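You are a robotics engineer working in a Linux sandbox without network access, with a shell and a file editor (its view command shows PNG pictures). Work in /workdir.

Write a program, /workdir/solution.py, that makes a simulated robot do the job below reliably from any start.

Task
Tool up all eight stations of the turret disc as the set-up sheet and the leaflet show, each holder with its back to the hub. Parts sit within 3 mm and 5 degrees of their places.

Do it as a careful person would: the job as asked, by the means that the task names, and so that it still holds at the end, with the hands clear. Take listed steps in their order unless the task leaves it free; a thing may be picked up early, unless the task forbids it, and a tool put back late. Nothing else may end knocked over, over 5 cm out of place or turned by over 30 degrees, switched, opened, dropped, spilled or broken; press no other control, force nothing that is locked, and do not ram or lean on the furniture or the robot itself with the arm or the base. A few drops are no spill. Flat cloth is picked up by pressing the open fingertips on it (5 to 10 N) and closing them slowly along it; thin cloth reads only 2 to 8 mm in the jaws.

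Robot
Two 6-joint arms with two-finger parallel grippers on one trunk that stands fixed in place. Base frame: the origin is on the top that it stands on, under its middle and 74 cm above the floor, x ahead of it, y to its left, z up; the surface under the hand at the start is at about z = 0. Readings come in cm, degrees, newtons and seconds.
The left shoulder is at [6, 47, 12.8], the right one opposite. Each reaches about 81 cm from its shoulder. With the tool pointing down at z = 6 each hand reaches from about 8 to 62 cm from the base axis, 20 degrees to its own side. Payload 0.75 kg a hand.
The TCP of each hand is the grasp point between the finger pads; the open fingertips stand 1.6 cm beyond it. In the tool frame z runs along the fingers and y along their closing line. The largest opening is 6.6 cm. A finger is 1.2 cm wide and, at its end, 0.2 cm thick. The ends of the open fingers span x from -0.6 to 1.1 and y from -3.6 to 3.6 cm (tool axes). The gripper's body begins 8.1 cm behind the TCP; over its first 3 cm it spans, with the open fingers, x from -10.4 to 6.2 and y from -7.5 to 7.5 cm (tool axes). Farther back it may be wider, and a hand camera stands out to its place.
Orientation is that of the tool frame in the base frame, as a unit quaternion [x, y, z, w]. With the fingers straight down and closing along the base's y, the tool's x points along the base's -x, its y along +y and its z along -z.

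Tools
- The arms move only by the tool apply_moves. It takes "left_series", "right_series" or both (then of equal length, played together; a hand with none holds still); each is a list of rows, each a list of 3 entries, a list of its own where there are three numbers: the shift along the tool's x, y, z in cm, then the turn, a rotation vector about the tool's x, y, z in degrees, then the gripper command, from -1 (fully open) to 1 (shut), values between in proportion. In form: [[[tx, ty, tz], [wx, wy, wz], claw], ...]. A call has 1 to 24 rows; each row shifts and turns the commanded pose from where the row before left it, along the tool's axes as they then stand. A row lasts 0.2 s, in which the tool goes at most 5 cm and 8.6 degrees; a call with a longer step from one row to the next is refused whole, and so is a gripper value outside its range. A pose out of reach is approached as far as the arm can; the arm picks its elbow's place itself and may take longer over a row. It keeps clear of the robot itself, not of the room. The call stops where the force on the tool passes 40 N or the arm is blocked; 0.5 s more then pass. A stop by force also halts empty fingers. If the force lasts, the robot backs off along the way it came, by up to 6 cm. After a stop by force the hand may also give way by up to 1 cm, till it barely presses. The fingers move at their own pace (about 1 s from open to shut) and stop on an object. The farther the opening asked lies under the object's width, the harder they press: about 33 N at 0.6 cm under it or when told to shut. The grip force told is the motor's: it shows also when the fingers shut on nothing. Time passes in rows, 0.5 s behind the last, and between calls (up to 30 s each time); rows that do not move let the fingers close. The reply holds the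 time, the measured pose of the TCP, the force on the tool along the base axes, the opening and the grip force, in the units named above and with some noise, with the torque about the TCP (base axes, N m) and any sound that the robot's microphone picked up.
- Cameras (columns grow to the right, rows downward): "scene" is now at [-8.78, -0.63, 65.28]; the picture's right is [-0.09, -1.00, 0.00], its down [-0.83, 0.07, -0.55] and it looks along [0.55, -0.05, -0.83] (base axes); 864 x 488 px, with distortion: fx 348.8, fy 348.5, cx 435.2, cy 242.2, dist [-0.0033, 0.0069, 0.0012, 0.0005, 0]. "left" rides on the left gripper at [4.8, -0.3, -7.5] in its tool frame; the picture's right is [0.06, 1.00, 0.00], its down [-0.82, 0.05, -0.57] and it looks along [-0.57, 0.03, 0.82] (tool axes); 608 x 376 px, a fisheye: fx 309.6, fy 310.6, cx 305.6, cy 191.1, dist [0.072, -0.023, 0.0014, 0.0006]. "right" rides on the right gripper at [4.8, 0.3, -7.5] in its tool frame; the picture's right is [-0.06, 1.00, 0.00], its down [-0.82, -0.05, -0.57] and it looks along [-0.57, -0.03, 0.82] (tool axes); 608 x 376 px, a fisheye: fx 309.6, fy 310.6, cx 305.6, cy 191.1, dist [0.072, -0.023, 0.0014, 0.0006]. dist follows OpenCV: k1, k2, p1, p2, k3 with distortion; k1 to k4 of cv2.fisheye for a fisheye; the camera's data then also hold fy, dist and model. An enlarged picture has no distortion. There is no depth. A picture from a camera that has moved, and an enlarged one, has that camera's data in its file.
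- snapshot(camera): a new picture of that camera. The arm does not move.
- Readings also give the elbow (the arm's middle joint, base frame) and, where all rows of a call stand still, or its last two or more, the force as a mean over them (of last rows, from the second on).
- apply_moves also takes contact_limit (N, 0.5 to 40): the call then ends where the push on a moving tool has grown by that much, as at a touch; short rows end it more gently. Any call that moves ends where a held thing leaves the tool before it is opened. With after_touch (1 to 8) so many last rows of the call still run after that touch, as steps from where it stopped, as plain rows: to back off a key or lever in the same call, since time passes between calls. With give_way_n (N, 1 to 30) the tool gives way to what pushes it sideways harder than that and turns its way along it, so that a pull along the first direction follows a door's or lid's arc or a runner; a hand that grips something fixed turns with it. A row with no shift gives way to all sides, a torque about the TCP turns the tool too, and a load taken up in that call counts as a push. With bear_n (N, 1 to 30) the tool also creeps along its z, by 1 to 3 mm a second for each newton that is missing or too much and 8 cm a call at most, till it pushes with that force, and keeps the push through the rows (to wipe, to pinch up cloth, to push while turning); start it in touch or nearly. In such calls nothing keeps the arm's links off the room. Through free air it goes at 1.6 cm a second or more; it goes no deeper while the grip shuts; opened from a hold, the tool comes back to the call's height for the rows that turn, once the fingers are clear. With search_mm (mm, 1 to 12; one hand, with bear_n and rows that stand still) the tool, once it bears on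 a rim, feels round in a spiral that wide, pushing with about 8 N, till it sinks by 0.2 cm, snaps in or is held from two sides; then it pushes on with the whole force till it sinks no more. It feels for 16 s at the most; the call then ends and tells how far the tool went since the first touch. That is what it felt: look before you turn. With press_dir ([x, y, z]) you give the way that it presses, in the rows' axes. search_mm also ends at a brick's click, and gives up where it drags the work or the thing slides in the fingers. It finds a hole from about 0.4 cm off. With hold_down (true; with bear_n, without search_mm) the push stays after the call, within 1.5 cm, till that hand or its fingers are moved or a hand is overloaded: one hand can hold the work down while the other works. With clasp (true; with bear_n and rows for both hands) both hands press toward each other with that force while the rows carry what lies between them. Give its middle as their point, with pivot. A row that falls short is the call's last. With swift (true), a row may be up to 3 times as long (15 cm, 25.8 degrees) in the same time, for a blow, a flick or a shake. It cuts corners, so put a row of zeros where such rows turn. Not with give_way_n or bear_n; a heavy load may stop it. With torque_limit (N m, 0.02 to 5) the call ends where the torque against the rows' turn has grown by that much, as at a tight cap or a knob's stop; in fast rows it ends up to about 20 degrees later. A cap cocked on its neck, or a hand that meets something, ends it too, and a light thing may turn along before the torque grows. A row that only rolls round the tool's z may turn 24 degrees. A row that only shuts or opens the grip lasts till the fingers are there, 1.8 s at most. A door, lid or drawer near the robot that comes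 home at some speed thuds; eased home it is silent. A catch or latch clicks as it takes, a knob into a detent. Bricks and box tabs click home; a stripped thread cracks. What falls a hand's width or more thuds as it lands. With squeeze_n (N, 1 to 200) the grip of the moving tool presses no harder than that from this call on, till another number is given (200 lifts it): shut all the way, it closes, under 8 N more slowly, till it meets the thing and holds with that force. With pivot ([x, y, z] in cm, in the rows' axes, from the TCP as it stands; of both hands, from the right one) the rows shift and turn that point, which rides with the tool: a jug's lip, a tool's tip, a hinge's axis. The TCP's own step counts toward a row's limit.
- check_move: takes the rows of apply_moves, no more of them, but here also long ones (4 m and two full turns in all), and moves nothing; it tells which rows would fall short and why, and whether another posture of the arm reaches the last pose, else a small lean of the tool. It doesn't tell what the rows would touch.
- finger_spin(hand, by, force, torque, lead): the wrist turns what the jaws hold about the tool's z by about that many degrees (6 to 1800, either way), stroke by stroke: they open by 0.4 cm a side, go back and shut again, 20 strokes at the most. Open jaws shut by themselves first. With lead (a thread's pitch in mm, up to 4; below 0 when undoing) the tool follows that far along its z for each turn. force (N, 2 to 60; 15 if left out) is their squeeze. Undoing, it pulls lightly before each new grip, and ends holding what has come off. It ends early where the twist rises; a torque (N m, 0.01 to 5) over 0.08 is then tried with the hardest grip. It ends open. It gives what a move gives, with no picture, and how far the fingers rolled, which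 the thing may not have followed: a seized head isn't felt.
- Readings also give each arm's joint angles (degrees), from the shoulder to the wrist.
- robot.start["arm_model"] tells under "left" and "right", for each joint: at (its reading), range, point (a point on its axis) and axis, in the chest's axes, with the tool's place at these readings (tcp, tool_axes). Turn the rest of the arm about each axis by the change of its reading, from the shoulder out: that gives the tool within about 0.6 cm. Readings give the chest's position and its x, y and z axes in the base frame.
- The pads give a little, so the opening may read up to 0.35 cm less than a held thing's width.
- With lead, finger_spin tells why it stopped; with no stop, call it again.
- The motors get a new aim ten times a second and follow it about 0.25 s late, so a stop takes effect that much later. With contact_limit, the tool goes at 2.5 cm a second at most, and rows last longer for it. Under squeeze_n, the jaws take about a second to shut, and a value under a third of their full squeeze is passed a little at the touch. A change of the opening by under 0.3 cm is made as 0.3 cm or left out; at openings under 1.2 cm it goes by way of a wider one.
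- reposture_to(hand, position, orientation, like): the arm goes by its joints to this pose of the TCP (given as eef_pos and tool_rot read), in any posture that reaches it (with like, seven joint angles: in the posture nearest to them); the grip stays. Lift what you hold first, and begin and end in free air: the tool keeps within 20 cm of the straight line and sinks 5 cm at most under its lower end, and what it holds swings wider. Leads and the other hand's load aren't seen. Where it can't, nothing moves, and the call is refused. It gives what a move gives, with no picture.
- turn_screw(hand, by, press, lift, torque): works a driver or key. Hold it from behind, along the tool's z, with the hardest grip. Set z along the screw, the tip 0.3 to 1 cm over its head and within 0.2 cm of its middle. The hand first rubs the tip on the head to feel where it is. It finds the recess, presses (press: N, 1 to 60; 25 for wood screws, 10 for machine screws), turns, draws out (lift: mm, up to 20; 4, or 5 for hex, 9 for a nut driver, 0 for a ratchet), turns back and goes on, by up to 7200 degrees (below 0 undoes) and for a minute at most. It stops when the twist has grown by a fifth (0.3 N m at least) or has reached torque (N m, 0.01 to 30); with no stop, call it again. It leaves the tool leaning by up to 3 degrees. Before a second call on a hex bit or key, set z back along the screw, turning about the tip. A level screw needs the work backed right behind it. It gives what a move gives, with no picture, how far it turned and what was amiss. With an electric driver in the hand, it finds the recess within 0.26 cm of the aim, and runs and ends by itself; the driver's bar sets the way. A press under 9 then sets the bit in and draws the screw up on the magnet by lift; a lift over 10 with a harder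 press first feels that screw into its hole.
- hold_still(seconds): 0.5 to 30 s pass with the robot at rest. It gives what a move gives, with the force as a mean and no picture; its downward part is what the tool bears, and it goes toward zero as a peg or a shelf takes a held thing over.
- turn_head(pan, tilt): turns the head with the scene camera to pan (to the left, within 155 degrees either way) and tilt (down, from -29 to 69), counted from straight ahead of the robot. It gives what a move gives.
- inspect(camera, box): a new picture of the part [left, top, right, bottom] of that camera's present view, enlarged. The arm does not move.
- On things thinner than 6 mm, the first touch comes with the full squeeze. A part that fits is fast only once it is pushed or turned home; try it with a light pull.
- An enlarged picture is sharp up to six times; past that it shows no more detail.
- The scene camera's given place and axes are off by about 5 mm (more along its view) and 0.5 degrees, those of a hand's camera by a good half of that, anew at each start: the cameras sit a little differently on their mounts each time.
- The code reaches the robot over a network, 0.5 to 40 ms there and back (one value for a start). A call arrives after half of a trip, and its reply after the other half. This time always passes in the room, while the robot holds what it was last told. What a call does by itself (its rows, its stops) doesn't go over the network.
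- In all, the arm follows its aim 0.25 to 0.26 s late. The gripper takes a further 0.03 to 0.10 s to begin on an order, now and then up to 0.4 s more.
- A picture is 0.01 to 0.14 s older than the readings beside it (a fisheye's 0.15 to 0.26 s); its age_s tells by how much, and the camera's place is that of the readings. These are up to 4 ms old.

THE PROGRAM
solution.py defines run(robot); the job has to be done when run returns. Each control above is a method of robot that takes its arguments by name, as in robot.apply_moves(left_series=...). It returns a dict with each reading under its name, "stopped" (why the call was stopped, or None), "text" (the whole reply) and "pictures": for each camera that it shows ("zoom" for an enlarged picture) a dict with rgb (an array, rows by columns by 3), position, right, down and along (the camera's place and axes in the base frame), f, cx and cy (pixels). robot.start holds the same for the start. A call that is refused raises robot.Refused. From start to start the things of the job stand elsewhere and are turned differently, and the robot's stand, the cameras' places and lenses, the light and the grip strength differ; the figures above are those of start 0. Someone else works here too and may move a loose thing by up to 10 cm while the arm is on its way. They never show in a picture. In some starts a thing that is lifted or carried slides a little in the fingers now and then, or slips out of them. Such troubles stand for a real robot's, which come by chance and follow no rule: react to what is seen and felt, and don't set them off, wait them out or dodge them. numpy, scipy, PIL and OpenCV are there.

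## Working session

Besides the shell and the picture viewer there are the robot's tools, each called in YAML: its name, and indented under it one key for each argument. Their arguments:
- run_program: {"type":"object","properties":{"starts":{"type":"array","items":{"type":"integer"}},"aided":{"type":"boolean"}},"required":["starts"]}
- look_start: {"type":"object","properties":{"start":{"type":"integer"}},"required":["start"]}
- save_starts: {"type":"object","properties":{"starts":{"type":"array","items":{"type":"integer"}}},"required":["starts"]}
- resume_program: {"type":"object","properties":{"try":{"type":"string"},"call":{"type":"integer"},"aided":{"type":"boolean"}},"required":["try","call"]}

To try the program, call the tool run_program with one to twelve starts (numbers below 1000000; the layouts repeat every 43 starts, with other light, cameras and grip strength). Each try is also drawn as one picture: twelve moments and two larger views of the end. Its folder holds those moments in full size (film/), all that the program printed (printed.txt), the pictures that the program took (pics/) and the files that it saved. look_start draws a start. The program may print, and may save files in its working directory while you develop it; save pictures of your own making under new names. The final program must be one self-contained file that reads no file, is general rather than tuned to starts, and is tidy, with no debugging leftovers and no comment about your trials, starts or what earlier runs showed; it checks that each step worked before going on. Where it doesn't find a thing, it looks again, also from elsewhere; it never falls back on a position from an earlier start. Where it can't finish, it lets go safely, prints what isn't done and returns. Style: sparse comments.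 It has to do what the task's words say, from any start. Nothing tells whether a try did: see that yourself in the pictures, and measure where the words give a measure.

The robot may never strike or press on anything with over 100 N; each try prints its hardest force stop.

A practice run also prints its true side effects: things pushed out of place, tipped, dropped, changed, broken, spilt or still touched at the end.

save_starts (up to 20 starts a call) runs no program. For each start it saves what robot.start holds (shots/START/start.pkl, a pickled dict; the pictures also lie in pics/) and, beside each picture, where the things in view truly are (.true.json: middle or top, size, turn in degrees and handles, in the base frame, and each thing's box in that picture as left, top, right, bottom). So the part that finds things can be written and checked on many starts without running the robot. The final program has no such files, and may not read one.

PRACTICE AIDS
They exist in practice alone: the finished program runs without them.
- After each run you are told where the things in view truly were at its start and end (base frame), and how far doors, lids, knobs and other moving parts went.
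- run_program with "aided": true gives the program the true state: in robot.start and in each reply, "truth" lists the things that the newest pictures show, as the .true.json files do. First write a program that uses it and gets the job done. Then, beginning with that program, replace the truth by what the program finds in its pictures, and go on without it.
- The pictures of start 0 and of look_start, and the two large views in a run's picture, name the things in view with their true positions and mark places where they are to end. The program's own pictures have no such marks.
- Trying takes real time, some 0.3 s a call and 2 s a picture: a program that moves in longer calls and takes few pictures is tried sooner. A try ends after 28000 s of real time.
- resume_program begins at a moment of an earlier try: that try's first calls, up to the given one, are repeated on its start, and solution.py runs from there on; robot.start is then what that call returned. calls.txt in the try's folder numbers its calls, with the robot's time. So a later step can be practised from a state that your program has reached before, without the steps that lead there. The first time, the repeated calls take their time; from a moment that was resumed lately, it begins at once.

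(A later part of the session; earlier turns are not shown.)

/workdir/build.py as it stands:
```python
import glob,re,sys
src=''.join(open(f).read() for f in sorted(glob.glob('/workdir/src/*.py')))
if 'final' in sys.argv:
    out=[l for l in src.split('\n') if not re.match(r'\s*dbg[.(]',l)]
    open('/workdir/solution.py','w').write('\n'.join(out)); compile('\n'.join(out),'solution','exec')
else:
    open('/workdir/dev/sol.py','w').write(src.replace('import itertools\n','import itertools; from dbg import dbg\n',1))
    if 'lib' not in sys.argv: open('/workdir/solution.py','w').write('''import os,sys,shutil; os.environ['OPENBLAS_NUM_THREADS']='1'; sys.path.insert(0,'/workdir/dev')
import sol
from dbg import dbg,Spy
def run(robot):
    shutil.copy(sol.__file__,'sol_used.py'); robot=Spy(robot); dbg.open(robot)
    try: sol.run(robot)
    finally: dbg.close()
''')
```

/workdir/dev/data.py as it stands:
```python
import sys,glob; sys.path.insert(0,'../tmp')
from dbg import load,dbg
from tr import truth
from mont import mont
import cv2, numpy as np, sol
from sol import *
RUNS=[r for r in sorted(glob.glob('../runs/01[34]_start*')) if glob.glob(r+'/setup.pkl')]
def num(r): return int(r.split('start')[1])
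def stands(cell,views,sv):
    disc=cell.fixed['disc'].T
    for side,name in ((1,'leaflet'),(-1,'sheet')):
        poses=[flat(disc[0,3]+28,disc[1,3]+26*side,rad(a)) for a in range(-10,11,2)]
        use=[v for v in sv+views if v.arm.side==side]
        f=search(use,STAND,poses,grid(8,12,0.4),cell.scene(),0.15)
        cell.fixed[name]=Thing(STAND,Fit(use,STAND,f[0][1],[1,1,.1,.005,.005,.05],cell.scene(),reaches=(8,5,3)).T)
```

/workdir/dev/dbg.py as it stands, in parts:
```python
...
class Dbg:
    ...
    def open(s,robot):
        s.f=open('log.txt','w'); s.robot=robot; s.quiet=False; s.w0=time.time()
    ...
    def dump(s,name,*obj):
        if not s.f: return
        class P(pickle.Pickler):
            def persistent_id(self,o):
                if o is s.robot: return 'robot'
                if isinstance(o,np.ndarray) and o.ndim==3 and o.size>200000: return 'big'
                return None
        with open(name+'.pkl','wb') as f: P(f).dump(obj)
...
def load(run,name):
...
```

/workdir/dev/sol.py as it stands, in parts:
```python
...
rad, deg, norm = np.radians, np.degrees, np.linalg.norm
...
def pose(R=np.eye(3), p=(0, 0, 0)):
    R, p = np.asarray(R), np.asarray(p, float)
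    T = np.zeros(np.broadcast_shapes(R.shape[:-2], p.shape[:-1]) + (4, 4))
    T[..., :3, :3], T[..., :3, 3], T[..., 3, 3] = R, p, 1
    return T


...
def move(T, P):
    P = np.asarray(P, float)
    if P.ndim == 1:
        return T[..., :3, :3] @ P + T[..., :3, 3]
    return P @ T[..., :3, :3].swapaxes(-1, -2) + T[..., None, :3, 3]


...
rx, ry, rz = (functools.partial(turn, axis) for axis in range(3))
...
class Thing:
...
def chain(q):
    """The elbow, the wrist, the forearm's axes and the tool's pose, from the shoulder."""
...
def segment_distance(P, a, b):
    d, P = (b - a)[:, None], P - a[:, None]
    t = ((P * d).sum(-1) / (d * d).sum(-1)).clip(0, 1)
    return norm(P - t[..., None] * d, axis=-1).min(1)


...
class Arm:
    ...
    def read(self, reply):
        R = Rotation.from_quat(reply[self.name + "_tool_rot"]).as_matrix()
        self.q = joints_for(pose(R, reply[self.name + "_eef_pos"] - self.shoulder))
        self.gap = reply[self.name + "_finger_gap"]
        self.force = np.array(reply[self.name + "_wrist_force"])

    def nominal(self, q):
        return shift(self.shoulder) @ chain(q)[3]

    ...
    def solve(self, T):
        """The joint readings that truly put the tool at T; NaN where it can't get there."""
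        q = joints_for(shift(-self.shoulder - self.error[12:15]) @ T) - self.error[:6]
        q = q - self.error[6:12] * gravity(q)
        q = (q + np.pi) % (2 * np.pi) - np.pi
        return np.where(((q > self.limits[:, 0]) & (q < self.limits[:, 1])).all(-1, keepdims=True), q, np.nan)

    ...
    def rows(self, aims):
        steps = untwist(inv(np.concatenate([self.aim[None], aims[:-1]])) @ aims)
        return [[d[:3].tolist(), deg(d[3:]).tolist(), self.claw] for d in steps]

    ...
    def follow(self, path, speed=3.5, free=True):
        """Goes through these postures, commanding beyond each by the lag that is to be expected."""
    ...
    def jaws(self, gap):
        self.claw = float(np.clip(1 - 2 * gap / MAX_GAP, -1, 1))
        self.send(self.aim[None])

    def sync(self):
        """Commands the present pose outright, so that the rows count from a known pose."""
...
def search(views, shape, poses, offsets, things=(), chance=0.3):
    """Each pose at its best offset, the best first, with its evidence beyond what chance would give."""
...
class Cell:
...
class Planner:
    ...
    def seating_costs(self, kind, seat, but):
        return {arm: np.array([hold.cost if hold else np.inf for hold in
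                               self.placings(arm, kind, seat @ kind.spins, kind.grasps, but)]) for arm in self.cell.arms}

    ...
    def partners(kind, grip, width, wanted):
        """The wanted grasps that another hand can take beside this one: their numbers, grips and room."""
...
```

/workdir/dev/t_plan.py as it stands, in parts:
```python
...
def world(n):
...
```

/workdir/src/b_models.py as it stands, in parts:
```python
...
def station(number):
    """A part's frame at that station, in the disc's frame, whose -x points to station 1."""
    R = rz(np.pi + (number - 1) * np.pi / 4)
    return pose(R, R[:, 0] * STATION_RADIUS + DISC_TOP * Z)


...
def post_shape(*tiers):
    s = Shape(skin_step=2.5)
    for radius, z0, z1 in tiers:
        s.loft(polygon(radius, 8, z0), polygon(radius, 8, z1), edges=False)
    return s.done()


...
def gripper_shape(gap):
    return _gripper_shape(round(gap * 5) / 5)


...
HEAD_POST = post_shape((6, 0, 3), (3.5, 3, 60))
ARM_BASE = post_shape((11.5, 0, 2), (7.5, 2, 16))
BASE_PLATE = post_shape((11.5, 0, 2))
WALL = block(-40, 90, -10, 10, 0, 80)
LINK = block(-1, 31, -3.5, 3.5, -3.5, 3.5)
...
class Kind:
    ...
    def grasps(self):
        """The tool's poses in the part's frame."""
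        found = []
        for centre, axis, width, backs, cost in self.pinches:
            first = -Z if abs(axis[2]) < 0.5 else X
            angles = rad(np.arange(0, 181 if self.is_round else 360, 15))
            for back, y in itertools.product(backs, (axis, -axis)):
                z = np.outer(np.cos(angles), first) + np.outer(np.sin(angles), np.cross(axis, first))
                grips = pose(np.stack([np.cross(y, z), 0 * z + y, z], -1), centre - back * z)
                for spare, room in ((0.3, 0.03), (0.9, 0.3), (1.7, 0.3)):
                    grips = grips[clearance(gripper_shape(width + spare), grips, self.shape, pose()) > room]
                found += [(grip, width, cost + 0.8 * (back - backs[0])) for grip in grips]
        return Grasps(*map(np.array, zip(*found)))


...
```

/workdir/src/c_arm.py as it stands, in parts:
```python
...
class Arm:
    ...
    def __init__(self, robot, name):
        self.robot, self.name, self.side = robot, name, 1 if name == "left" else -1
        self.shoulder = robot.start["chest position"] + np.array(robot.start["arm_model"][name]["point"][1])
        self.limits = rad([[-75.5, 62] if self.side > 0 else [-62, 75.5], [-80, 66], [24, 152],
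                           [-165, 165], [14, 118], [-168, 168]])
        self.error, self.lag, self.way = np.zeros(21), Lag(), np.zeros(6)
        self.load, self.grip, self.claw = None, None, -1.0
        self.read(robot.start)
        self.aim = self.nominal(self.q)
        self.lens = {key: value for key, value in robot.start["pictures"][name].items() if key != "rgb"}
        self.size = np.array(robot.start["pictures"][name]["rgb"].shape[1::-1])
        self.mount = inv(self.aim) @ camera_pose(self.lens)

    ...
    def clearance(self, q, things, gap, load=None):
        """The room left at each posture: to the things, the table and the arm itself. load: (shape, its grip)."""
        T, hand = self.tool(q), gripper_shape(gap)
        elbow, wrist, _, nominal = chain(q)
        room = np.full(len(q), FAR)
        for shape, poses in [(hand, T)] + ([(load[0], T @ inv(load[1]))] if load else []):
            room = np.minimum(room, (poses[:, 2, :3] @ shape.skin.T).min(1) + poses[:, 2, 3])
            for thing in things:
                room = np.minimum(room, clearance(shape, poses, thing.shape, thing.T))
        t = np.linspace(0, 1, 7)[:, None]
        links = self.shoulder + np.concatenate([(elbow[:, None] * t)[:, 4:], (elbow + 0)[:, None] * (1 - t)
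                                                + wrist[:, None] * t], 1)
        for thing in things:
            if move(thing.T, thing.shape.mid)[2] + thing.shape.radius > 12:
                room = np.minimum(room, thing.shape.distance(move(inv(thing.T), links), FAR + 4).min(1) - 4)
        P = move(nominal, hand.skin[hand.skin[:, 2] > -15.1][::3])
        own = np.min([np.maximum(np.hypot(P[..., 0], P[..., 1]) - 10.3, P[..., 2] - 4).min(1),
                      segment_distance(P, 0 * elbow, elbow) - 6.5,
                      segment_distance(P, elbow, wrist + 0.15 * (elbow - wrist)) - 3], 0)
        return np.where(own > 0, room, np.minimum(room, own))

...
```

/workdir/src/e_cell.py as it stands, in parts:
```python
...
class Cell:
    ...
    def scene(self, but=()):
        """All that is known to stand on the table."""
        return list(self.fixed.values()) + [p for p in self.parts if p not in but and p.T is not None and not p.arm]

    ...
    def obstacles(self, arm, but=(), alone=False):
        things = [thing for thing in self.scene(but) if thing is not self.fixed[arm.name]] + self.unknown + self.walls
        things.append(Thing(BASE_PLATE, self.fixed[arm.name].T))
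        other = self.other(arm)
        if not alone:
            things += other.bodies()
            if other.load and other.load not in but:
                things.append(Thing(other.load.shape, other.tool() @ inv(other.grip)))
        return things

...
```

run_program:
  starts: [0]
  aided: true

```text
start 0: the program ran to its end; ended at 35 s after 28 calls; force stops 0; side effects: none; picture: runs/017_start0/film.png
truly, at the start (base frame, cm): black turning holder middle [7.6, 22.1, 1.8], turned -159.0 degrees; black turning holder middle [30.0, 18.0, 3.6], turned -90.0 degrees; black turning holder middle [45.4, 26.8, 1.3], turned -84.0 degrees; silver boring holder middle [8.1, 33.1, 3.3], turned -87.0 degrees; silver boring holder middle [30.0, 29.1, 3.9], turned -90.0 degrees; silver boring holder middle [37.0, 29.1, 3.9], turned -90.0 degrees; red station stopper middle [28.9, -56.4, 2.4], turned 138.0 degrees; red station stopper middle [39.8, -35.0, 2.4], turned 64.0 degrees; brass sleeve middle [4.5, -19.8, 1.9], turned -5.0 degrees; brass sleeve middle [14.0, -26.9, 1.9], turned 56.0 degrees; gold spot drill middle [25.5, -39.0, 4.3], turned -90.0 degrees; long reamer middle [32.5, -39.0, 6.2], turned -90.0 degrees; thick black drill middle [32.5, -45.0, 5.7], turned -90.0 degrees; leaflet middle [61.4, 25.2, 13.3], turned -93.0 degrees; set-up sheet middle [57.6, -27.5, 13.3], turned -96.0 degrees
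truly, at the end (base frame, cm): black turning holder middle [7.6, 22.1, 1.8], turned -159.0 degrees; black turning holder middle [30.0, 18.0, 3.6], turned -90.0 degrees; black turning holder middle [45.4, 26.8, 1.3], turned -84.0 degrees; silver boring holder middle [8.1, 33.1, 3.3], turned -87.0 degrees; silver boring holder middle [30.0, 29.1, 3.9], turned -90.0 degrees; silver boring holder middle [37.0, 29.1, 3.9], turned -90.0 degrees; red station stopper middle [28.9, -56.4, 2.4], turned 138.0 degrees; red station stopper middle [39.8, -35.0, 2.4], turned 64.0 degrees; brass sleeve middle [4.5, -19.8, 1.9], turned -5.0 degrees; brass sleeve middle [14.0, -26.9, 1.9], turned 56.0 degrees; gold spot drill middle [25.5, -39.0, 4.3], turned -90.0 degrees; long reamer middle [32.5, -39.0, 6.2], turned -90.0 degrees; thick black drill middle [32.5, -45.0, 5.7], turned -90.0 degrees; set-up sheet middle [57.6, -27.5, 13.3], turned -96.0 degrees; leaflet middle [61.4, 25.2, 13.3], turned -93.0 degrees
left [-5, 110, 0, 70, 0] left hand would fall short: row 9, 10, 11, 12, 13, 14, 15, 16, 17, 18, 19, 20, 21, 22, 23, 24 (row 9: the arm would meet the robot's body; short by 0.9 cm and 1.0 degrees; no clear posture reaches the last pose from here)
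left [-22, 140, 0, 55, 0] left hand would fall short: row 9, 10, 11, 12, 13, 14, 15, 16, 17, 18, 19, 20, 21, 22, 23, 24 (row 9: the arm would meet the robot's body; short by 0.5 cm and 1.0 degrees; no clear posture reaches the last pose from here)
left [15, 90, 0, 70, 0] left hand would fall short: row 9, 10, 11, 12, 13, 14, 15, 16, 17, 18, 19, 20, 21, 22, 23, 24 (row 9: the arm would meet the robot's body; short by 1.0 cm and 1.0 degrees; no clear posture reaches the last pose from here)
right [-5, 110, 0, 70, 0] right hand would fall short: row 9, 10, 11, 12, 13, 14, 15, 16, 17, 18, 19, 20, 21, 22, 23, 24 (row 9: the arm would meet the robot's body; short by 0.8 cm and 1.0 degrees; no clear posture reaches the last pose from here)
right [-22, 140, 0, 55, 0] right hand would fall short: row 9, 10, 11, 12, 13, 14, 15, 16, 17, 18, 19, 20, 21, 22, 23, 24 (row 9: the arm would meet the robot's body; short by 0.5 cm and 1.0 degrees; no clear posture reaches the last pose from here)
right [15, 90, 0, 70, 0] right hand would fall short: row 9, 10, 11, 12, 13, 14, 15, 16, 17, 18, 19, 20, 21, 22, 23, 24 (row 9: the arm would meet the robot's body; short by 1.0 cm and 1.0 degrees; no clear posture reaches the last pose from here)
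refused it found no way there; nothing moved
```

```bash
cd /workdir; cat > solution.py <<'E'
import os,sys,re,pickle; os.environ['OPENBLAS_NUM_THREADS']='1'; sys.path.insert(0,'/workdir/dev')
from sol import *
def run(robot):
    cell=Cell(robot); L,R=cell.arms; rng=np.random.default_rng(int(robot.start['left_eef_pos'][0]*100))
    L.sync(); L.jaws(4.6); L.follow([rad([-55,-10,115,0,65,0])]); L.sync()
    L.limits=rad([[-76,62],[-95,66],[24,176],[-165,165],[8,122],[-168,168]]); out=[]
    while len(out)<450:
        a=rad(rng.uniform(-115,-10)); d=np.array([np.cos(a),np.sin(a),0])
        Rm=rz(rad(rng.uniform(-180,180)))@ry(np.pi-rad(rng.uniform(0,62)))@rz(rad(rng.uniform(-180,180)))
        z=rng.choice([2,2,5,5,9,14]); r=np.linspace(24,7,18)
        q=L.solve(pose(Rm,L.shoulder*[1,1,0]+np.outer(r,d)+z*Z))
        ok=~np.isnan(q[:,0])
        if not ok[:9].all(): continue
        q=q[:np.argmin(np.r_[ok,False])]
        if np.abs(np.diff(q,axis=0)).max()>0.4: continue
        path=np.vstack([np.linspace(L.q,q[0],7)[1:-1],q])
        try: t=robot.check_move(left_series=L.rows(L.nominal(path)))['text']
        except robot.Refused as e: continue
        m=re.search(r'\(row (\d+): ([^;]*)',t)
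        out.append((path,int(m.group(1))-1 if m else None,m.group(2) if m else '',t))
    pickle.dump(out,open('self.pkl','wb'))
E
```

```text
(no output)
```

run_program:
  starts: [0]
  aided: true

```text
start 0: the program ran to its end; ended at 16 s after 454 calls; force stops 0; side effects: none; picture: runs/018_start0/film.png
truly, at the start (base frame, cm): black turning holder middle [7.6, 22.1, 1.8], turned -159.0 degrees; black turning holder middle [30.0, 18.0, 3.6], turned -90.0 degrees; black turning holder middle [45.4, 26.8, 1.3], turned -84.0 degrees; silver boring holder middle [8.1, 33.1, 3.3], turned -87.0 degrees; silver boring holder middle [30.0, 29.1, 3.9], turned -90.0 degrees; silver boring holder middle [37.0, 29.1, 3.9], turned -90.0 degrees; red station stopper middle [28.9, -56.4, 2.4], turned 138.0 degrees; red station stopper middle [39.8, -35.0, 2.4], turned 64.0 degrees; brass sleeve middle [4.5, -19.8, 1.9], turned -5.0 degrees; brass sleeve middle [14.0, -26.9, 1.9], turned 56.0 degrees; gold spot drill middle [25.5, -39.0, 4.3], turned -90.0 degrees; long reamer middle [32.5, -39.0, 6.2], turned -90.0 degrees; thick black drill middle [32.5, -45.0, 5.7], turned -90.0 degrees; leaflet middle [61.4, 25.2, 13.3], turned -93.0 degrees; set-up sheet middle [57.6, -27.5, 13.3], turned -96.0 degrees
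truly, at the end (base frame, cm): black turning holder middle [7.6, 22.1, 1.8], turned -159.0 degrees; black turning holder middle [30.0, 18.0, 3.6], turned -90.0 degrees; black turning holder middle [45.4, 26.8, 1.3], turned -84.0 degrees; silver boring holder middle [8.1, 33.1, 3.3], turned -87.0 degrees; silver boring holder middle [30.0, 29.1, 3.9], turned -90.0 degrees; silver boring holder middle [37.0, 29.1, 3.9], turned -90.0 degrees; red station stopper middle [28.9, -56.4, 2.4], turned 138.0 degrees; red station stopper middle [39.8, -35.0, 2.4], turned 64.0 degrees; brass sleeve middle [4.5, -19.8, 1.9], turned -5.0 degrees; brass sleeve middle [14.0, -26.9, 1.9], turned 56.0 degrees; gold spot drill middle [25.5, -39.0, 4.3], turned -90.0 degrees; long reamer middle [32.5, -39.0, 6.2], turned -90.0 degrees; thick black drill middle [32.5, -45.0, 5.7], turned -90.0 degrees; leaflet middle [61.4, 25.2, 13.3], turned -93.0 degrees; set-up sheet middle [57.6, -27.5, 13.3], turned -96.0 degrees
```

```bash
cd /workdir/dev; cat > t_self.py <<'E'
from t_plan import *
import collections
out=pickle.load(open('../runs/018_start0/self.pkl','rb'))
print(collections.Counter((o[2],o[1] is not None and o[1]<6) for o in out))
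good=[];bad=[]
for path,k,why,t in out:
    if k is None: good+=list(path[5:])
    elif k>=6: good+=list(path[5:k]); bad.append(path[k])
good=np.array(good); bad=np.array(bad); print(len(good),len(bad))
hand=gripper_shape(4.6)
def feats(q):
    elbow,wrist,_,T=chain(q); P=move(T,hand.skin); r=np.hypot(P[...,0],P[...,1]); z=P[...,2]+12.8
    return P,r,z,elbow,wrist
P,r,z,e,w=feats(good)
print('allowed: least radius by height');  print([(h,round(float(r[(z>=h)&(z<h+2)].min()),1)) for h in range(0,26,2)])
print('allowed max elbow',deg(good[:,2]).max(), 'least to upper arm',np.percentile(segment_distance(P,0*e,e),[0,1,5]))
P,r,z,e,w=feats(bad)
low=np.where(z<14,r,99); i=low.argmin(1); a=np.arange(len(bad))
rows=np.c_[deg(bad[:,:5]),low.min(1),z[a,i],hand.skin[i],segment_distance(P,0*e,e),np.hypot(w[:,0],w[:,1]),w[:,2]+12.8]
print('q0..q4, r,z, skin xyz, upper, wrist r z'); print(rows[np.argsort(-rows[:,5])][::max(1,len(rows)//36)].round(1))
E
python3 t_self.py
```

```text
Counter({("the arm would meet the robot's body", False): 391, ('', False): 53, ("the arm would meet the robot's body", True): 6})
4597 391
allowed: least radius by height
[(0, 10.0), (2, 10.1), (4, 8.8), (6, 8.2), (8, 5.7), (10, 3.8), (12, 2.4), (14, 1.8), (16, 0.9), (18, 0.1), (20, 0.1), (22, 0.3), (24, 0.1)]
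allowed max elbow 170.49552134372433 least to upper arm [2.5  4.19 5.75]
q0..q4, r,z, skin xyz, upper, wrist r z
[[-63.6  -0.5 139.7   9.1  80.8  11.5   5.1   0.6   2.3   1.6  11.4  25.3  20.1]
 [-32.3  -4.1 142.1 -15.6  76.9  11.    7.   -1.4  -3.6  -1.   10.4  23.9  20.9]
 [-54.1 -26.  145.2  -5.7  80.1  10.9  13.6   2.4  -2.3  -3.7   8.8  18.4  27.8]
 [ -1.9   8.6 143.6 -24.5  73.9  10.8   4.    1.8   4.   -2.1  11.9  24.4  15. ]
 [ 16.3  10.9 140.8 -17.8  77.   10.6   3.2  -0.7   2.7   1.2  10.3  25.8  14.7]
 [-54.7  -1.7 139.6   4.3  80.   10.4   4.7  -0.6   2.5   1.6   9.8  25.2  20.7]
 [-51.9  -2.  142.8  13.   80.2  10.2   5.5  -0.6  -2.5   1.6  10.   23.9  19.7]
 [-70.1  -8.5 143.4   6.7  75.1  10.    5.4  -0.7  -2.7   1.2   9.1  22.7  22.2]
 [ 18.9   5.3 135.9 -19.   97.3  10.    9.2   0.6   2.5   1.6  10.5  27.5  18.7]
 [  1.5 -33.7 149.4 -12.5  76.8   9.8  14.    3.    2.3  -5.3   7.3  15.3  28.1]
 [-25.5 -21.2 147.4 -24.  104.8   9.6  13.9   6.6   0.8  -6.9   5.3  18.9  25.2]
 [-12.8 -14.4 152.9 -44.5  58.3   9.4   7.9 -10.9   2.9  -9.1  10.1  18.2  20.9]
 [-27.6  11.4 145.5 -20.4  76.4   9.3  11.8 -10.9   2.9  -9.1   9.   23.6  13.4]
 [-21.6  -6.3 150.8 -29.4  60.1   9.2  10.4   0.9   7.9  -7.8   9.5  20.1  18.8]
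 [-44.1  -3.3 147.4  22.1  64.2   9.1  11.7   3.6  -7.9  -7.8   9.2  21.8  18.8]
 [ 15.7   6.1 147.7 -38.7  79.2   8.8  12.5   3.6   7.9  -7.8   8.6  22.3  15.1]
 [-50.7 -33.3 165.  -44.9  21.3   8.8   9.6  -2.7   7.9 -11.6   9.3  10.9  21.2]
 [-32.9   5.4 134.6  -4.6  99.4   8.7   9.3   0.6   2.5   1.6   9.4  28.   19.1]
 [-54.  -23.  158.9   3.   28.7   8.5  10.8  -3.6   7.9 -11.6   8.8  14.7  21.2]
 [-28.2 -19.2 154.6 -10.5  48.2   8.4   9.9   0.9  -7.9  -7.8   8.6  16.8  21.7]
 [ -8.8  10.9 159.9 -71.9  64.    8.3   8.3   3.6  -7.9 -11.6   9.4  16.3  11.5]
 [-60.7  -9.6 154.2  36.2  55.4   8.1   8.4  -3.6  -7.9  -7.8   8.7  18.2  18.9]
 [-15.6 -28.2 154.  -13.8  57.8   7.9  13.5   3.6  -7.9  -7.8   8.   15.4  24.5]
 [-56.4 -14.3 150.3 -24.3  70.    7.9  12.1  -3.6  -7.9  -7.8   7.9  19.2  21.8]
 [-51.1 -34.9 162.1 -28.5  32.4   7.7  11.3  -3.6  -7.9 -11.6   7.8  11.6  22.7]
 [-46.1 -27.  152.3  -2.   58.2   7.5  13.2  -0.9  -7.9  -7.8   7.5  16.2  24.9]
 [ -1.6 -49.6 156.  -10.1  62.7   7.4  13.3  -2.6   5.   -5.8   4.4   9.8  28.3]
 [ -2.4 -53.2 156.9  -5.8  64.3   7.2  13.7   2.9  -5.   -5.8   5.9   8.7  28.4]
 [-14.9 -25.8 152.7 -14.5  59.5   7.2  13.5   3.6  -7.9  -7.8   7.2  16.3  24.4]
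 [-29.7 -29.  153.8   8.5  54.    7.   13.4  -3.6   7.9  -8.8   7.1  15.3  24.8]
 [-41.6 -30.1 154.2  -3.3  52.9   6.9  13.2  -3.6  -7.9  -8.8   6.9  14.9  24.9]
 [-11.1 -34.7 158.1 -12.1  46.    6.5  13.4   3.6  -7.9 -10.6   6.5  12.9  24.3]
 [-54.1 -28.5 161.9 -18.7  43.3   6.3  13.   -3.6   7.9 -11.6   6.3  12.7  21.4]
 [-47.7 -31.8 155.4  -5.2  51.6   6.   13.3 -10.9  -2.9  -9.1   6.   14.2  24.8]
 [-13.9 -16.6 159.  -47.4  81.4   5.6  13.7   2.7   7.9  -7.8   5.   15.4  19.5]
 [ 46.6 -31.5 158.3 -41.2 101.    5.2  13.    6.6  -1.6  -6.9   2.8  13.4  23.5]
 [ 17.7 -24.6 157.5 -30.8  64.9   4.8  10.9 -10.9   2.9  -9.1   5.2  14.9  22.1]
 [-57.6 -18.9 154.3 -26.3  69.4   4.1  13.5 -10.9   2.9  -9.1   4.2  17.   21.8]
 [  1.1 -26.1 154.  -27.8 106.2   3.8  13.8   2.6   4.7  -4.2   3.6  15.8  24. ]
 [-32.5 -64.6 165.1   5.4  46.2   2.4  13.8  -3.6   7.9 -11.6   2.6   5.   25.6]]
```

```bash
cd /workdir/dev; cat >> t_self.py <<'E'
print('---')
def ax(q,zs):
    elbow,wrist,_,T=chain(q); return move(T,np.outer(zs,Z)),elbow,wrist
def model(q,x):
    P,e,w=ax(q,np.linspace(x[0],-18,14)); r=np.hypot(P[...,0],P[...,1]); z=P[...,2]
    R=np.linspace(0,1,14)
    base=(np.hypot(r,np.maximum(z-x[1],0))-x[2]-x[3]*R).min(1)
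    d=e[:,None]; t=((P*d).sum(-1)/(d*d).sum(-1)).clip(0,1); up=(norm(P-t[...,None]*d,axis=-1)-x[4]-x[5]*R).min(1)
    plate=(np.hypot(r,np.maximum(z-x[6],0))-x[7]).min(1)
    return np.min([base,up,plate],0)
last=np.array([p[k-1] for p,k,_,_ in out if k is not None and k>=6])
def res(x): return np.r_[np.minimum(model(good[::2],x),0),np.minimum(model(last,x),0),2*np.maximum(model(bad,x),0)]
best=min((least_squares(res,np.array([0,-3,9,0,8,0,-9,12.])+np.random.default_rng(k).normal(size=8)*1.5,loss='soft_l1',f_scale=.3,max_nfev=60) for k in range(6)),key=lambda r:r.cost)
x=best.x; print(x,best.cost); print('bad',np.percentile(model(bad,x),[5,50,80,90,95,99,100]),'good',np.percentile(model(good,x),[0,.2,1,2,5]))
E
OPENBLAS_NUM_THREADS=1 python3 t_self.py | sed -n '/^---/,$p'
```

```text
---
[-3.86 -9.31 16.19  4.52  5.54 -0.01 -9.47 16.2 ] 95.618622281634
bad [-2.81 -0.4   0.3   0.68  1.1   2.91  4.09] good [-5.36 -2.5  -1.49 -0.91 -0.11]
```

```bash
cd /workdir/dev; python3 - <<'E' 2>&1 | sed -n '/^+++/,$p'
exec(open('t_self.py').read().split("print('---')")[0])
print('+++')
S=hand.skin; P,r,z,e,w=feats(good)
groups={'tips':S[:,2]>-1.1,'fingers':(S[:,2]<-1.1)&(S[:,2]>-6.5),'rail':(np.abs(S[:,1])>7)&(S[:,2]<-7),'cam':S[:,0]>5,'d405':S[:,0]<-8,'house':(S[:,2]<-12)&(np.abs(S[:,0])<4)}
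for k,m in groups.items():
    rr,zz=r[:,m],z[:,m]
    print(k.ljust(8),[round(float(np.sort(np.where((zz>=h)&(zz<h+2),rr,99).min(1))[2]),1) for h in range(0,20,2)],'upper',np.sort(segment_distance(P[:,m],0*e,e))[[0,3,20]])
for zt in (0,-4,-8,-12,-16,-20):
    p=move(chain(good)[3],zt*Z); rr=np.hypot(p[:,0],p[:,1]); zz=p[:,2]+12.8
    print('axis',zt,[round(float(np.where((zz>=h)&(zz<h+2),rr,99).min()),1) for h in range(0,24,2)],'upper',np.sort(segment_distance(p[:,None],0*e,e))[[0,3,20]])
E
```

```text
+++
tips     [10.7, 11.0, 10.9, 10.7, 8.0, 5.7, 3.8, 3.1, 4.3, 99.0] upper [3.36 3.88 4.29]
fingers  [11.5, 11.5, 11.0, 10.6, 9.2, 7.3, 4.9, 2.6, 1.9, 1.4] upper [3.32 4.05 4.64]
rail     [12.8, 10.9, 9.4, 8.6, 6.7, 4.8, 4.1, 2.9, 1.2, 1.3] upper [3.13 3.65 4.59]
cam      [14.7, 12.8, 10.6, 9.9, 7.4, 6.0, 5.2, 4.0, 2.3, 2.2] upper [3.05 4.04 5.83]
d405     [13.2, 11.4, 11.3, 10.6, 6.7, 5.3, 2.8, 3.0, 3.4, 2.2] upper [2.5  2.99 4.62]
house    [99.0, 18.8, 16.4, 12.3, 11.1, 9.1, 7.5, 6.0, 4.8, 3.6] upper [5.51 6.3  7.86]
axis 0 [12.0, 99.0, 13.0, 99.0, 10.0, 99.0, 7.0, 99.0, 99.0, 99.0, 99.0, 99.0] upper [6.99 7.08 7.1 ]
axis -4 [99.0, 19.9, 13.5, 13.7, 12.9, 11.5, 11.9, 9.1, 6.3, 99.0, 99.0, 99.0] upper [8.11 8.6  8.99]
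axis -8 [99.0, 99.0, 18.2, 16.1, 14.0, 13.8, 12.7, 10.3, 9.5, 8.5, 5.1, 99.0] upper [ 9.88 10.44 11.41]
axis -12 [99.0, 99.0, 99.0, 17.1, 16.7, 13.2, 14.0, 11.6, 9.0, 8.7, 9.0, 6.3] upper [10.29 11.26 12.41]
axis -16 [99.0, 99.0, 99.0, 99.0, 16.6, 15.8, 11.5, 13.5, 12.4, 8.6, 7.3, 7.4] upper [10.7  11.29 13.05]
axis -20 [99.0, 99.0, 99.0, 99.0, 99.0, 16.9, 19.4, 10.6, 12.7, 10.5, 11.9, 4.7] upper [10.62 11.53 13.23]
```

```bash
cd /workdir/dev; python3 - <<'E' 2>&1 | sed -n '/^+++/,$p'
exec(open('t_self.py').read().split("print('---')")[0])
print('+++')
P,r,z,e,w=feats(good); az=deg(np.arctan2(P[...,1],P[...,0]))
for z0,z1 in((0,4),(4,7),(7,9),(9,11),(11,13)):
  print(z0,[(a,round(float(np.where((z>=z0)&(z<z1)&(az>=a)&(az<a+15),r,99).min()),1)) for a in range(-120,0,15)])
last=np.array([p[k-1] for p,k,_,_ in out if k is not None and k>=6])
Sk=hand.skin[hand.skin[:,2]>-15.5]
def prep(q):
    e,w,_,T=chain(q); P=move(T,Sk); return np.hypot(P[...,0],P[...,1]),P[...,2]+12.8,segment_distance(P,0*e,e)
A,B=prep(last),prep(bad)
def model(D,x):
    r,z,u=D; return np.min([np.maximum(r-x[0],z-x[1]).min(1),np.maximum(r-x[2],z-x[3]).min(1),u-x[4]],0)
for x in ([11,7.5,6,17,4.5],[11.5,8,6.5,17,5],[11.5,8,7,17,6],[11.5,9,7.5,17,6.5],[10.3,16.8,0,0,6.5]):
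    print(x,'bad passed',(model(B,x)>0).mean().round(3),'last refused',(model(A,x)<0).mean().round(2))
m=model(B,[11.5,8,6.5,17,5]); i=np.argsort(-m)[:10]; r,z,u=B; j=np.where(z<16,r,99).argmin(1)
print(np.c_[m[i],deg(bad[i]),r[i,j[i]],z[i,j[i]],Sk[j[i]],u[i]].round(1))
E
```

```text
+++
0 [(-120, 13.2), (-105, 11.3), (-90, 10.0), (-75, 10.0), (-60, 10.9), (-45, 11.1), (-30, 10.9), (-15, 10.1)]
4 [(-120, 10.6), (-105, 10.2), (-90, 9.3), (-75, 8.5), (-60, 9.4), (-45, 10.3), (-30, 9.9), (-15, 9.4)]
7 [(-120, 10.5), (-105, 10.7), (-90, 8.0), (-75, 7.5), (-60, 7.2), (-45, 7.1), (-30, 6.9), (-15, 8.2)]
9 [(-120, 6.5), (-105, 7.7), (-90, 8.0), (-75, 5.7), (-60, 5.7), (-45, 5.8), (-30, 5.5), (-15, 6.4)]
11 [(-120, 7.6), (-105, 4.7), (-90, 4.2), (-75, 3.8), (-60, 3.9), (-45, 3.3), (-30, 3.0), (-15, 3.0)]
[11, 7.5, 6, 17, 4.5] bad passed 0.297 last refused 0.34
[11.5, 8, 6.5, 17, 5] bad passed 0.051 last refused 0.57
[11.5, 8, 7, 17, 6] bad passed 0.049 last refused 0.59
[11.5, 9, 7.5, 17, 6.5] bad passed 0.003 last refused 0.71
[10.3, 16.8, 0, 0, 6.5] bad passed 0.1 last refused 0.77
[[   0.5  -24.3  -31.4  164.4   40.7   15.4   48.4    9.8    9.8    0.9   -7.9  -11.6   10.3]
 [   0.4  -45.   -21.5  146.1   20.4   81.8  -93.6    8.7   14.6    3.     4.9   -5.3    7.4]
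 [   0.3  -50.4  -36.2  162.     5.    29.    64.6    7.2   11.8    3.6   -7.9  -11.6    7.3]
 [   0.3  -71.3  -33.1  160.8  -30.2   35.3  110.2    7.8   11.9    2.7   -7.9  -11.6    7.9]
 [   0.3  -63.1  -22.8  157.4   -6.8   37.8   87.     8.3   12.2    2.7   -7.9  -11.6    8.3]
 [   0.3  -23.7  -20.8  141.2    1.1   79.4  -85.    10.8   13.6    2.2    4.5   -3.2   10.1]
 [   0.2   11.3   -5.9  150.8  -26.9   61.8 -109.1    7.7   10.2  -10.9    2.9   -9.1    8.1]
 [   0.2  -60.1  -11.4  138.2    6.4   87.3   48.2   10.     8.8    0.6   -2.5    1.6   10.2]
 [   0.2  -38.1  -31.1  160.    36.1   43.7   -0.9    8.8   11.6    3.6   -7.9  -11.6    8.8]
 [   0.2  -50.4  -13.7  152.4   27.2   46.7 -135.4    9.9   13.1   -3.6    7.9  -11.6    9.9]]
```

```bash
cd /workdir; python3 - <<'E'
p='/workdir/src/c_arm.py'; s=open(p).read()
s=s.replace("self.limits = rad([[-75.5, 62] if self.side > 0 else [-62, 75.5], [-80, 66], [24, 152],","self.limits = rad([[-76.7, 62] if self.side > 0 else [-62, 76.7], [-80, 66], [24, 163],")
s=s.replace('''        own = np.min([np.maximum(np.hypot(P[..., 0], P[..., 1]) - 10.3, P[..., 2] - 4).min(1),
                      segment_distance(P, 0 * elbow, elbow) - 6.5,''','''        own = np.min([np.maximum(np.hypot(P[..., 0], P[..., 1]) - 10.7, P[..., 2] + 5.3).min(1),
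                      segment_distance(P, 0 * elbow, elbow) - 6,''')
s=s.replace("hand.skin[hand.skin[:, 2] > -15.1][::3]","hand.skin[hand.skin[:, 2] > -15.5][::2]")
open(p,'w').write(s)
p='/workdir/src/e_cell.py'; s=open(p).read()
s=s.replace('''        things = [thing for thing in self.scene(but) if thing is not self.fixed[arm.name]] + self.unknown + self.walls
        things.append(Thing(BASE_PLATE, self.fixed[arm.name].T))
        other = self.other(arm)
''','''        things, other = self.scene(but) + self.unknown + self.walls, self.other(arm)
''')
open(p,'w').write(s)
p='/workdir/src/b_models.py'; s=open(p).read()
s=s.replace("BASE_PLATE = post_shape((11.5, 0, 2))\n","").replace("ARM_BASE = post_shape((11.5, 0, 2), (7.5, 2, 16))","ARM_BASE = post_shape((11.3, 0, 2), (7.2, 2, 16))")
s=s.replace("for spare, room in ((0.3, 0.03), (0.9, 0.3), (1.7, 0.3)):","for spare, room in ((0.3, 0.03), (0.9, 0.22), (1.7, 0.22)):")
open(p,'w').write(s)
E
python3 build.py lib; cd dev; export OPENBLAS_NUM_THREADS=1; python3 t_why.py $(seq 0 42) > ../tmp/why.txt & SIDE=-1 python3 t_why.py $(seq 0 42) > ../tmp/why2.txt; wait; awk 'NR%3!=0' ../tmp/why.txt | cut -c1-170; echo; awk 'NR%3!=0' ../tmp/why2.txt | grep -A1 "black holder at" | grep -v '^--' | cut -c1-170
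```

```text
19 black holder at [13.  13.8  1.8], leaning 90, turned 77
  0.0 w3.05 lean 15 q [ -72.    3.  126.  -12.   39. -141.] over [0. 0. 0. 0. 0. 0.] {'self': 2.8, 'disc': 0.2}
19 silver holder at [ 5.7 33.1  3.3], leaning 0, turned 1
  0.4 w3.58 lean 45 q [-42.  -9. 149. -30.  78. 154.] over [0. 0. 0. 0. 0. 0.] {'self': -0.1, 'left': 0.3}
31 black holder at [ 5.3 30.4  1.8], leaning 90, turned -101
  1.8 w3.05 lean 0 q [-86. -28. 154.   0.  54.  15.] over [9. 0. 0. 0. 0. 0.] {'self': 2.9}
31 black holder at [33.2 15.8  1.3], leaning 42, turned 167
  0.6 w3.56 lean 27 q [-59.   8. 119.  32.  37. -69.] over [0. 0. 0. 0. 0. 0.] {'self': 3.0, 'disc': -0.4, 'black holder': 0.5}

2 black holder at [ 6.  11.   1.8], leaning 90, turned -122
  0.0 w3.05 lean 60 q [ -55.   13.  148. -100.   54.  158.] over [0. 0. 0. 0. 0. 0.] {'self': 0.2, 'holder rack': 0.4, 'silver holder': 0.5}
31 black holder at [33.2 15.8  1.3], leaning 42, turned 167
  0.6 w3.56 lean 27 q [-59.   8. 119.  32.  37. -69.] over [0. 0. 0. 0. 0. 0.] {'self': 3.0, 'disc': -0.4, 'black holder': 0.5}
```

```bash
cd /workdir/dev; export OPENBLAS_NUM_THREADS=1; cp sol.py /tmp/sol_copy.py; (python3 t_plan.py $(seq 0 2 42) > ../tmp/pl1.txt 2>&1 &) ; python3 t_plan.py $(seq 1 2 42) > ../tmp/pl2.txt 2>&1; sleep 20; cat ../tmp/pl1.txt ../tmp/pl2.txt | sort -n | sed 's/ | 2:[0-9] | 8:[0-9] | 5:[0-9] |//' | cut -c1-200
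```

```text
0 [32. -5.] 20s 4:2 6:2 1:6(l1.6>r3.6) | 8:1 2:4 5:5 | 3:1 7:5(r1.6>l3.0) | 2:2 8:3
1 [37.  0.] 17s 1:1 4:5(l1.6>r3.6) 6:6(l3.0>r3.6) | 8:1 2:3 5:3 | 3:1 7:3 | 2:2 8:2
2 [32.  5.] 18s 4:1 6:1 1:7(l1.6>r3.6) | 8:1 2:1 5:1 | 3:2 7:7(r1.6>l3.0) | 2:2 8:7
3 [37. -5.] 16s 1:2 4:2 6:8(l1.6>r3.6) | 8:1 2:3 5:4 | 3:1 7:2 | 2:2 8:2
4 [32.  0.] 15s 6:1 1:1 4:2 | 5:1 8:1 2:2 | 3:1 7:3 | 2:2 8:3
5 [37.  0.] 24s 6:2 1:5(l1.6>r3.6) 4:5(l1.6>r3.6) | 8:1 5:3 2:3 | 3:1 7:3 | 2:2 8:2
6 [ 37. -10.] 18s 4:4 1:5(l1.6>r3.6) 6:7(l1.6>r3.6) | 8:1 2:100!![16. 26.  3.]n54 5:100!![35. 24.  4.]n89 | 3:1 7:2 | 2:2 8:2
7 [37.  0.] 15s 1:1 6:2 4:7(l1.6>r3.6) | 8:0 5:3 2:3 | 3:1 7:3 | 2:2 8:4
8 [ 37. -10.] 18s 4:4 1:5(l3.6>r1.2) 6:5(l1.6>r3.6) | 8:1 2:100!![28. 24.  4.]n82 5:100!![51. 12.  3.]n10 | 3:1 7:2 | 8:2 2:3
9 [32.  5.] 16s 1:1 6:6(l3.0>r3.6) 4:7(l4.4>r3.6) | 8:1 5:2 2:3 | 3:2 7:4 | 2:2 8:3
10 [37.  0.] 19s 6:2 1:5(l1.6>r3.6) 4:5(l1.6>r3.6) | 8:0 5:3 2:5(l3.6>r4.5) | 3:1 7:2 | 2:2 8:2
11 [ 37. -10.] 20s 4:4 6:6(l3.0>r3.6) 1:7(l3.6>r1.2) | 8:1 2:100!![35. 24.  4.]n89 5:100!![50.  9.  3.]n20 | 7:2 3:100!![ 22. -13.   2.]n0 | 8:2 2:2
12 [37.  0.] 15s 1:1 6:2 4:6(l1.6>r3.6) | 8:0 2:3 5:3 | 3:1 7:3 | 8:2 2:2
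13 [32. 10.] 13s 1:1 6:1 4:2 | 8:0 2:0 5:1 | 3:2 7:3 | 2:2 8:4
14 [32. -5.] 28s 6:2 4:3 1:6(l3.0>r3.6) | 8:2 5:3 2:4 | 3:2 7:7(r3.0>l3.0) | 2:2 8:2
15 [37.  5.] 18s 1:1 6:1 4:2 | 2:0 8:1 5:2 | 3:1 7:100!![ 25. -36.   2.]n24 | 2:2 8:3
16 [32. 10.] 24s 6:6(l1.6>r3.6) 4:10(l3.0>r1.6) 1:11(l4.4>r1.6) | 8:0 2:1 5:3 | 3:2 7:100!![ 40. -24.   2.]n27 | 2:2 8:3
17 [32.  5.] 17s 6:1 4:6(l1.2>r3.6) 1:9(l4.4>r3.6) | 5:1 8:1 2:1 | 3:1 7:3 | 2:2 8:3
18 [32. -5.] 13s 1:2 6:2 4:5(l1.6>r3.6) | 8:1 5:3 2:4 | 3:1 7:2 | 2:2 8:2
19 [32. 10.] 16s 1:1 6:14(l1.6>r4.4) 4:100!![13. 14.  2.]n0 | 5:1 8:2 2:100!![ 6. 33.  3.]n0 | 3:2 7:3 | 2:2 8:5
20 [37. 10.] 19s 6:1 1:10(l3.0>r1.6) 4:10(l3.0>r1.6) | 5:1 2:1 8:1 | 7:2 3:2 | 8:2 2:2
21 [37. 10.] 17s 1:1 6:1 4:11(l1.6>r1.2) | 2:0 8:0 5:1 | 3:2 7:5(r1.6>l3.0) | 2:2 8:100!![49.  0.  2.]n0
22 [37.  0.] 23s 1:1 4:6(l1.6>r3.6) 6:6(l3.0>r3.6) | 8:1 2:3 5:3 | 3:2 7:3 | 2:2 8:2
23 [32.  5.] 18s 1:1 6:1 4:2 | 2:0 5:1 8:1 | 3:1 7:100!![17.  8.  2.]n0 | 2:2 8:3
24 [37.  0.] 17s 1:1 4:4 6:6(l3.0>r3.6) | 8:1 2:3 5:3 | 3:1 7:3 | 2:2 8:3
25 [37. 10.] 16s 1:1 6:1 4:4 | 8:0 5:1 2:1 | 3:2 7:2 | 8:2 2:2
26 [37. 10.] 19s 6:1 1:11(l3.0>r3.0) 4:11(l3.0>r3.0) | 2:0 8:1 5:1 | 7:2 3:2 | 2:3 8:3
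27 [32. -5.] 17s 1:2 6:2 4:6(l3.0>r3.6) | 8:0 5:3 2:4 | 7:2 3:3 | 2:2 8:2
28 [37. -5.] 17s 1:2 4:4 6:7(l3.0>r3.6) | 8:0 2:3 5:4 | 3:1 7:2 | 2:2 8:2
29 [37. 10.] 17s 6:1 1:1 4:2 | 2:1 5:1 8:2 | 3:2 7:100!![ 51. -23.   2.]n27 | 2:2 8:3
30 [32.  5.] 18s 1:1 6:1 4:7(l3.0>r1.2) | 2:1 5:1 8:2 | 3:1 7:4 | 2:2 8:3
31 [32.  0.] 15s 6:1 1:100!![ 5. 30.  2.]n0 4:100!![33. 16.  1.]n0 | 8:0 2:2 5:2 | 3:1 7:3 | 8:2 2:2
32 [32.  5.] 15s 6:1 1:1 4:2 | 8:0 2:1 5:5 | 3:1 7:3 | 2:2 8:3
33 [37. -5.] 18s 1:1 4:2 6:7(l1.2>r3.6) | 8:0 2:3 5:4 | 3:1 7:2 | 2:2 8:2
34 [37.  0.] 16s 6:2 4:6(l1.6>r3.6) 1:6(l4.4>r3.6) | 8:0 2:3 5:3 | 3:1 7:2 | 2:2 8:3
35 [37.  0.] 17s 6:2 4:5(l1.6>r3.6) 1:7(l1.6>r3.6) | 8:1 2:3 5:3 | 3:1 7:3 | 2:2 8:2
36 [37.  0.] 19s 6:2 4:3 1:5(l1.6>r3.6) | 8:1 5:2 2:3 | 3:1 7:3 | 2:2 8:2
37 [37.  0.] 15s 1:1 6:2 4:3 | 8:0 2:3 5:3 | 3:2 7:3 | 2:2 8:3
38 [37.  0.] 15s 6:2 4:5(l1.6>r3.6) 1:6(l4.4>r3.6) | 8:0 2:3 5:3 | 3:1 7:3 | 8:3 2:3
39 [32. -5.] 25s 6:2 4:2 1:5(l1.6>r3.6) | 8:0 2:4 5:10(l3.6>r1.6) | 3:1 | 2:2 8:2
41 [32.  5.] 16s 1:1 6:1 4:7(l1.6>r3.6) | 8:0 2:1 5:1 | 3:1 7:4 | 2:2 8:7
```

```bash
cd /workdir; ls src; tail -n 2 tmp/pl1.txt | cut -c1-200; pgrep -fa t_plan; cd dev; cat > t_seat.py <<'E'
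from t_plan import *
def filled(n,upto):
    cell=world(n); stacks={k:[] for k in range(1,9)}
    for kind,numbers in STEPS:
        if kind is upto: break
        for k,p in zip(numbers,[p for p in cell.parts if p.kind is kind]):
            p.T=stacks[k][-1].T@stacks[k][-1].kind.mouth if stacks[k] else cell.fixed['disc'].T@station(k); p.station=k; stacks[k].append(p)
    return cell,stacks
def gd(kind,i):
    g=kind.grasps.grips[i]; return f"w{kind.grasps.widths[i]} z{g[:3,2].round(1)} p{g[:3,3].round(1)}"
if __name__=='__main__':
  for n,kind,k in ((6,SILVER,2),(6,SILVER,5),(16,STOPPER,7),(15,STOPPER,7)):
    cell,stacks=filled(n,kind); pl=Planner(cell); seat=cell.fixed['disc'].T@station(k)
    for arm,c in pl.seating_costs(kind,seat,[]).items():
        print(n,kind.name,k,arm.name,np.isfinite(c).sum(),[f"{c[i]:.1f} {gd(kind,i)}" for i in np.argsort(c)[:40:13] if np.isfinite(c[i])])
  for kind,w in ((SILVER,3.58),(STOPPER,3.0),(SLEEVE,2.7)):
    G=kind.grasps; up=(G.grips[:,2,2]<-0.45)&(G.widths>2.5)&(G.grips[:,2,3]>1)&(np.abs(G.grips[:,2,1])<.1); best=[]
    for i in np.nonzero(up)[0]:
        best+=[(r,i,j) for j,g,r in Planner.partners(kind,G.grips[i],G.widths[i],up)]
    print(kind.name,up.sum(),len(best),[(round(float(r),2),gd(kind,i),gd(kind,j)) for r,i,j in sorted(best)[::-1][:2]])
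E
OPENBLAS_NUM_THREADS=1 python3 t_seat.py
```

```text
a_geometry.py
b_models.py
c_arm.py
d_vision.py
e_cell.py
f_finder.py
g_planner.py
z_run.py
40 [32.  0.] 18s 1:1 6:1 4:8(l3.0>r3.6) | 8:2 2:2 5:2 | 3:1 7:100!![ 24. -16.   2.]n0 | 2:2 8:2 | 2:0 | 8:0 | 5:0 |
42 [37.  0.] 17s 6:6(l3.0>r3.6) 1:7(l3.0>r3.6) 4:9(l3.0>r1.2) | 8:0 2:3 5:3 | 3:1 7:3 | 2:2 8:3 | 2:0 | 8:0 | 5:0 |
6 silver holder 2 left 0 []
6 silver holder 2 right 62 ['0.2 w3.58 z[-0.  0. -1.] p[0.3 0.  2.2]', '1.4 w4.48 z[ 0.   0.3 -1. ] p[ 0.4 -0.3  3.2]', '1.8 w4.48 z[-0.  -0.5 -0.9] p[0.4 0.6 3. ]', '2.1 w3.58 z[-0.5  0.  -0.9] p[1.3 0.  3.5]']
6 silver holder 5 left 0 []
6 silver holder 5 right 43 ['0.5 w3.58 z[ 0.3 -0.  -1. ] p[0.2 0.  2.2]', '1.5 w4.48 z[ 0.   0.3 -1. ] p[ 0.4 -0.3  3.2]', '2.1 w4.48 z[ 0.   0.5 -0.9] p[ 0.4 -0.6  3. ]', '3.0 w3.58 z[ 0.7 -0.  -0.7] p[-0.6  0.   2.6]']
16 red stopper 7 left 20 ['0.9 w3.0 z[ 0.  0. -1.] p[0.  0.  2.2]', '2.3 w3.0 z[ 0.   0.5 -0.9] p[ 0.  -0.4  1.7]']
16 red stopper 7 right 0 []
15 red stopper 7 left 20 ['0.9 w3.0 z[ 0.  0. -1.] p[0.  0.  2.2]', '2.3 w3.0 z[ 0.   0.5 -0.9] p[ 0.  -0.4  1.7]']
15 red stopper 7 right 0 []
silver holder 108 0 []
red stopper 30 0 []
brass sleeve 30 0 []
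```

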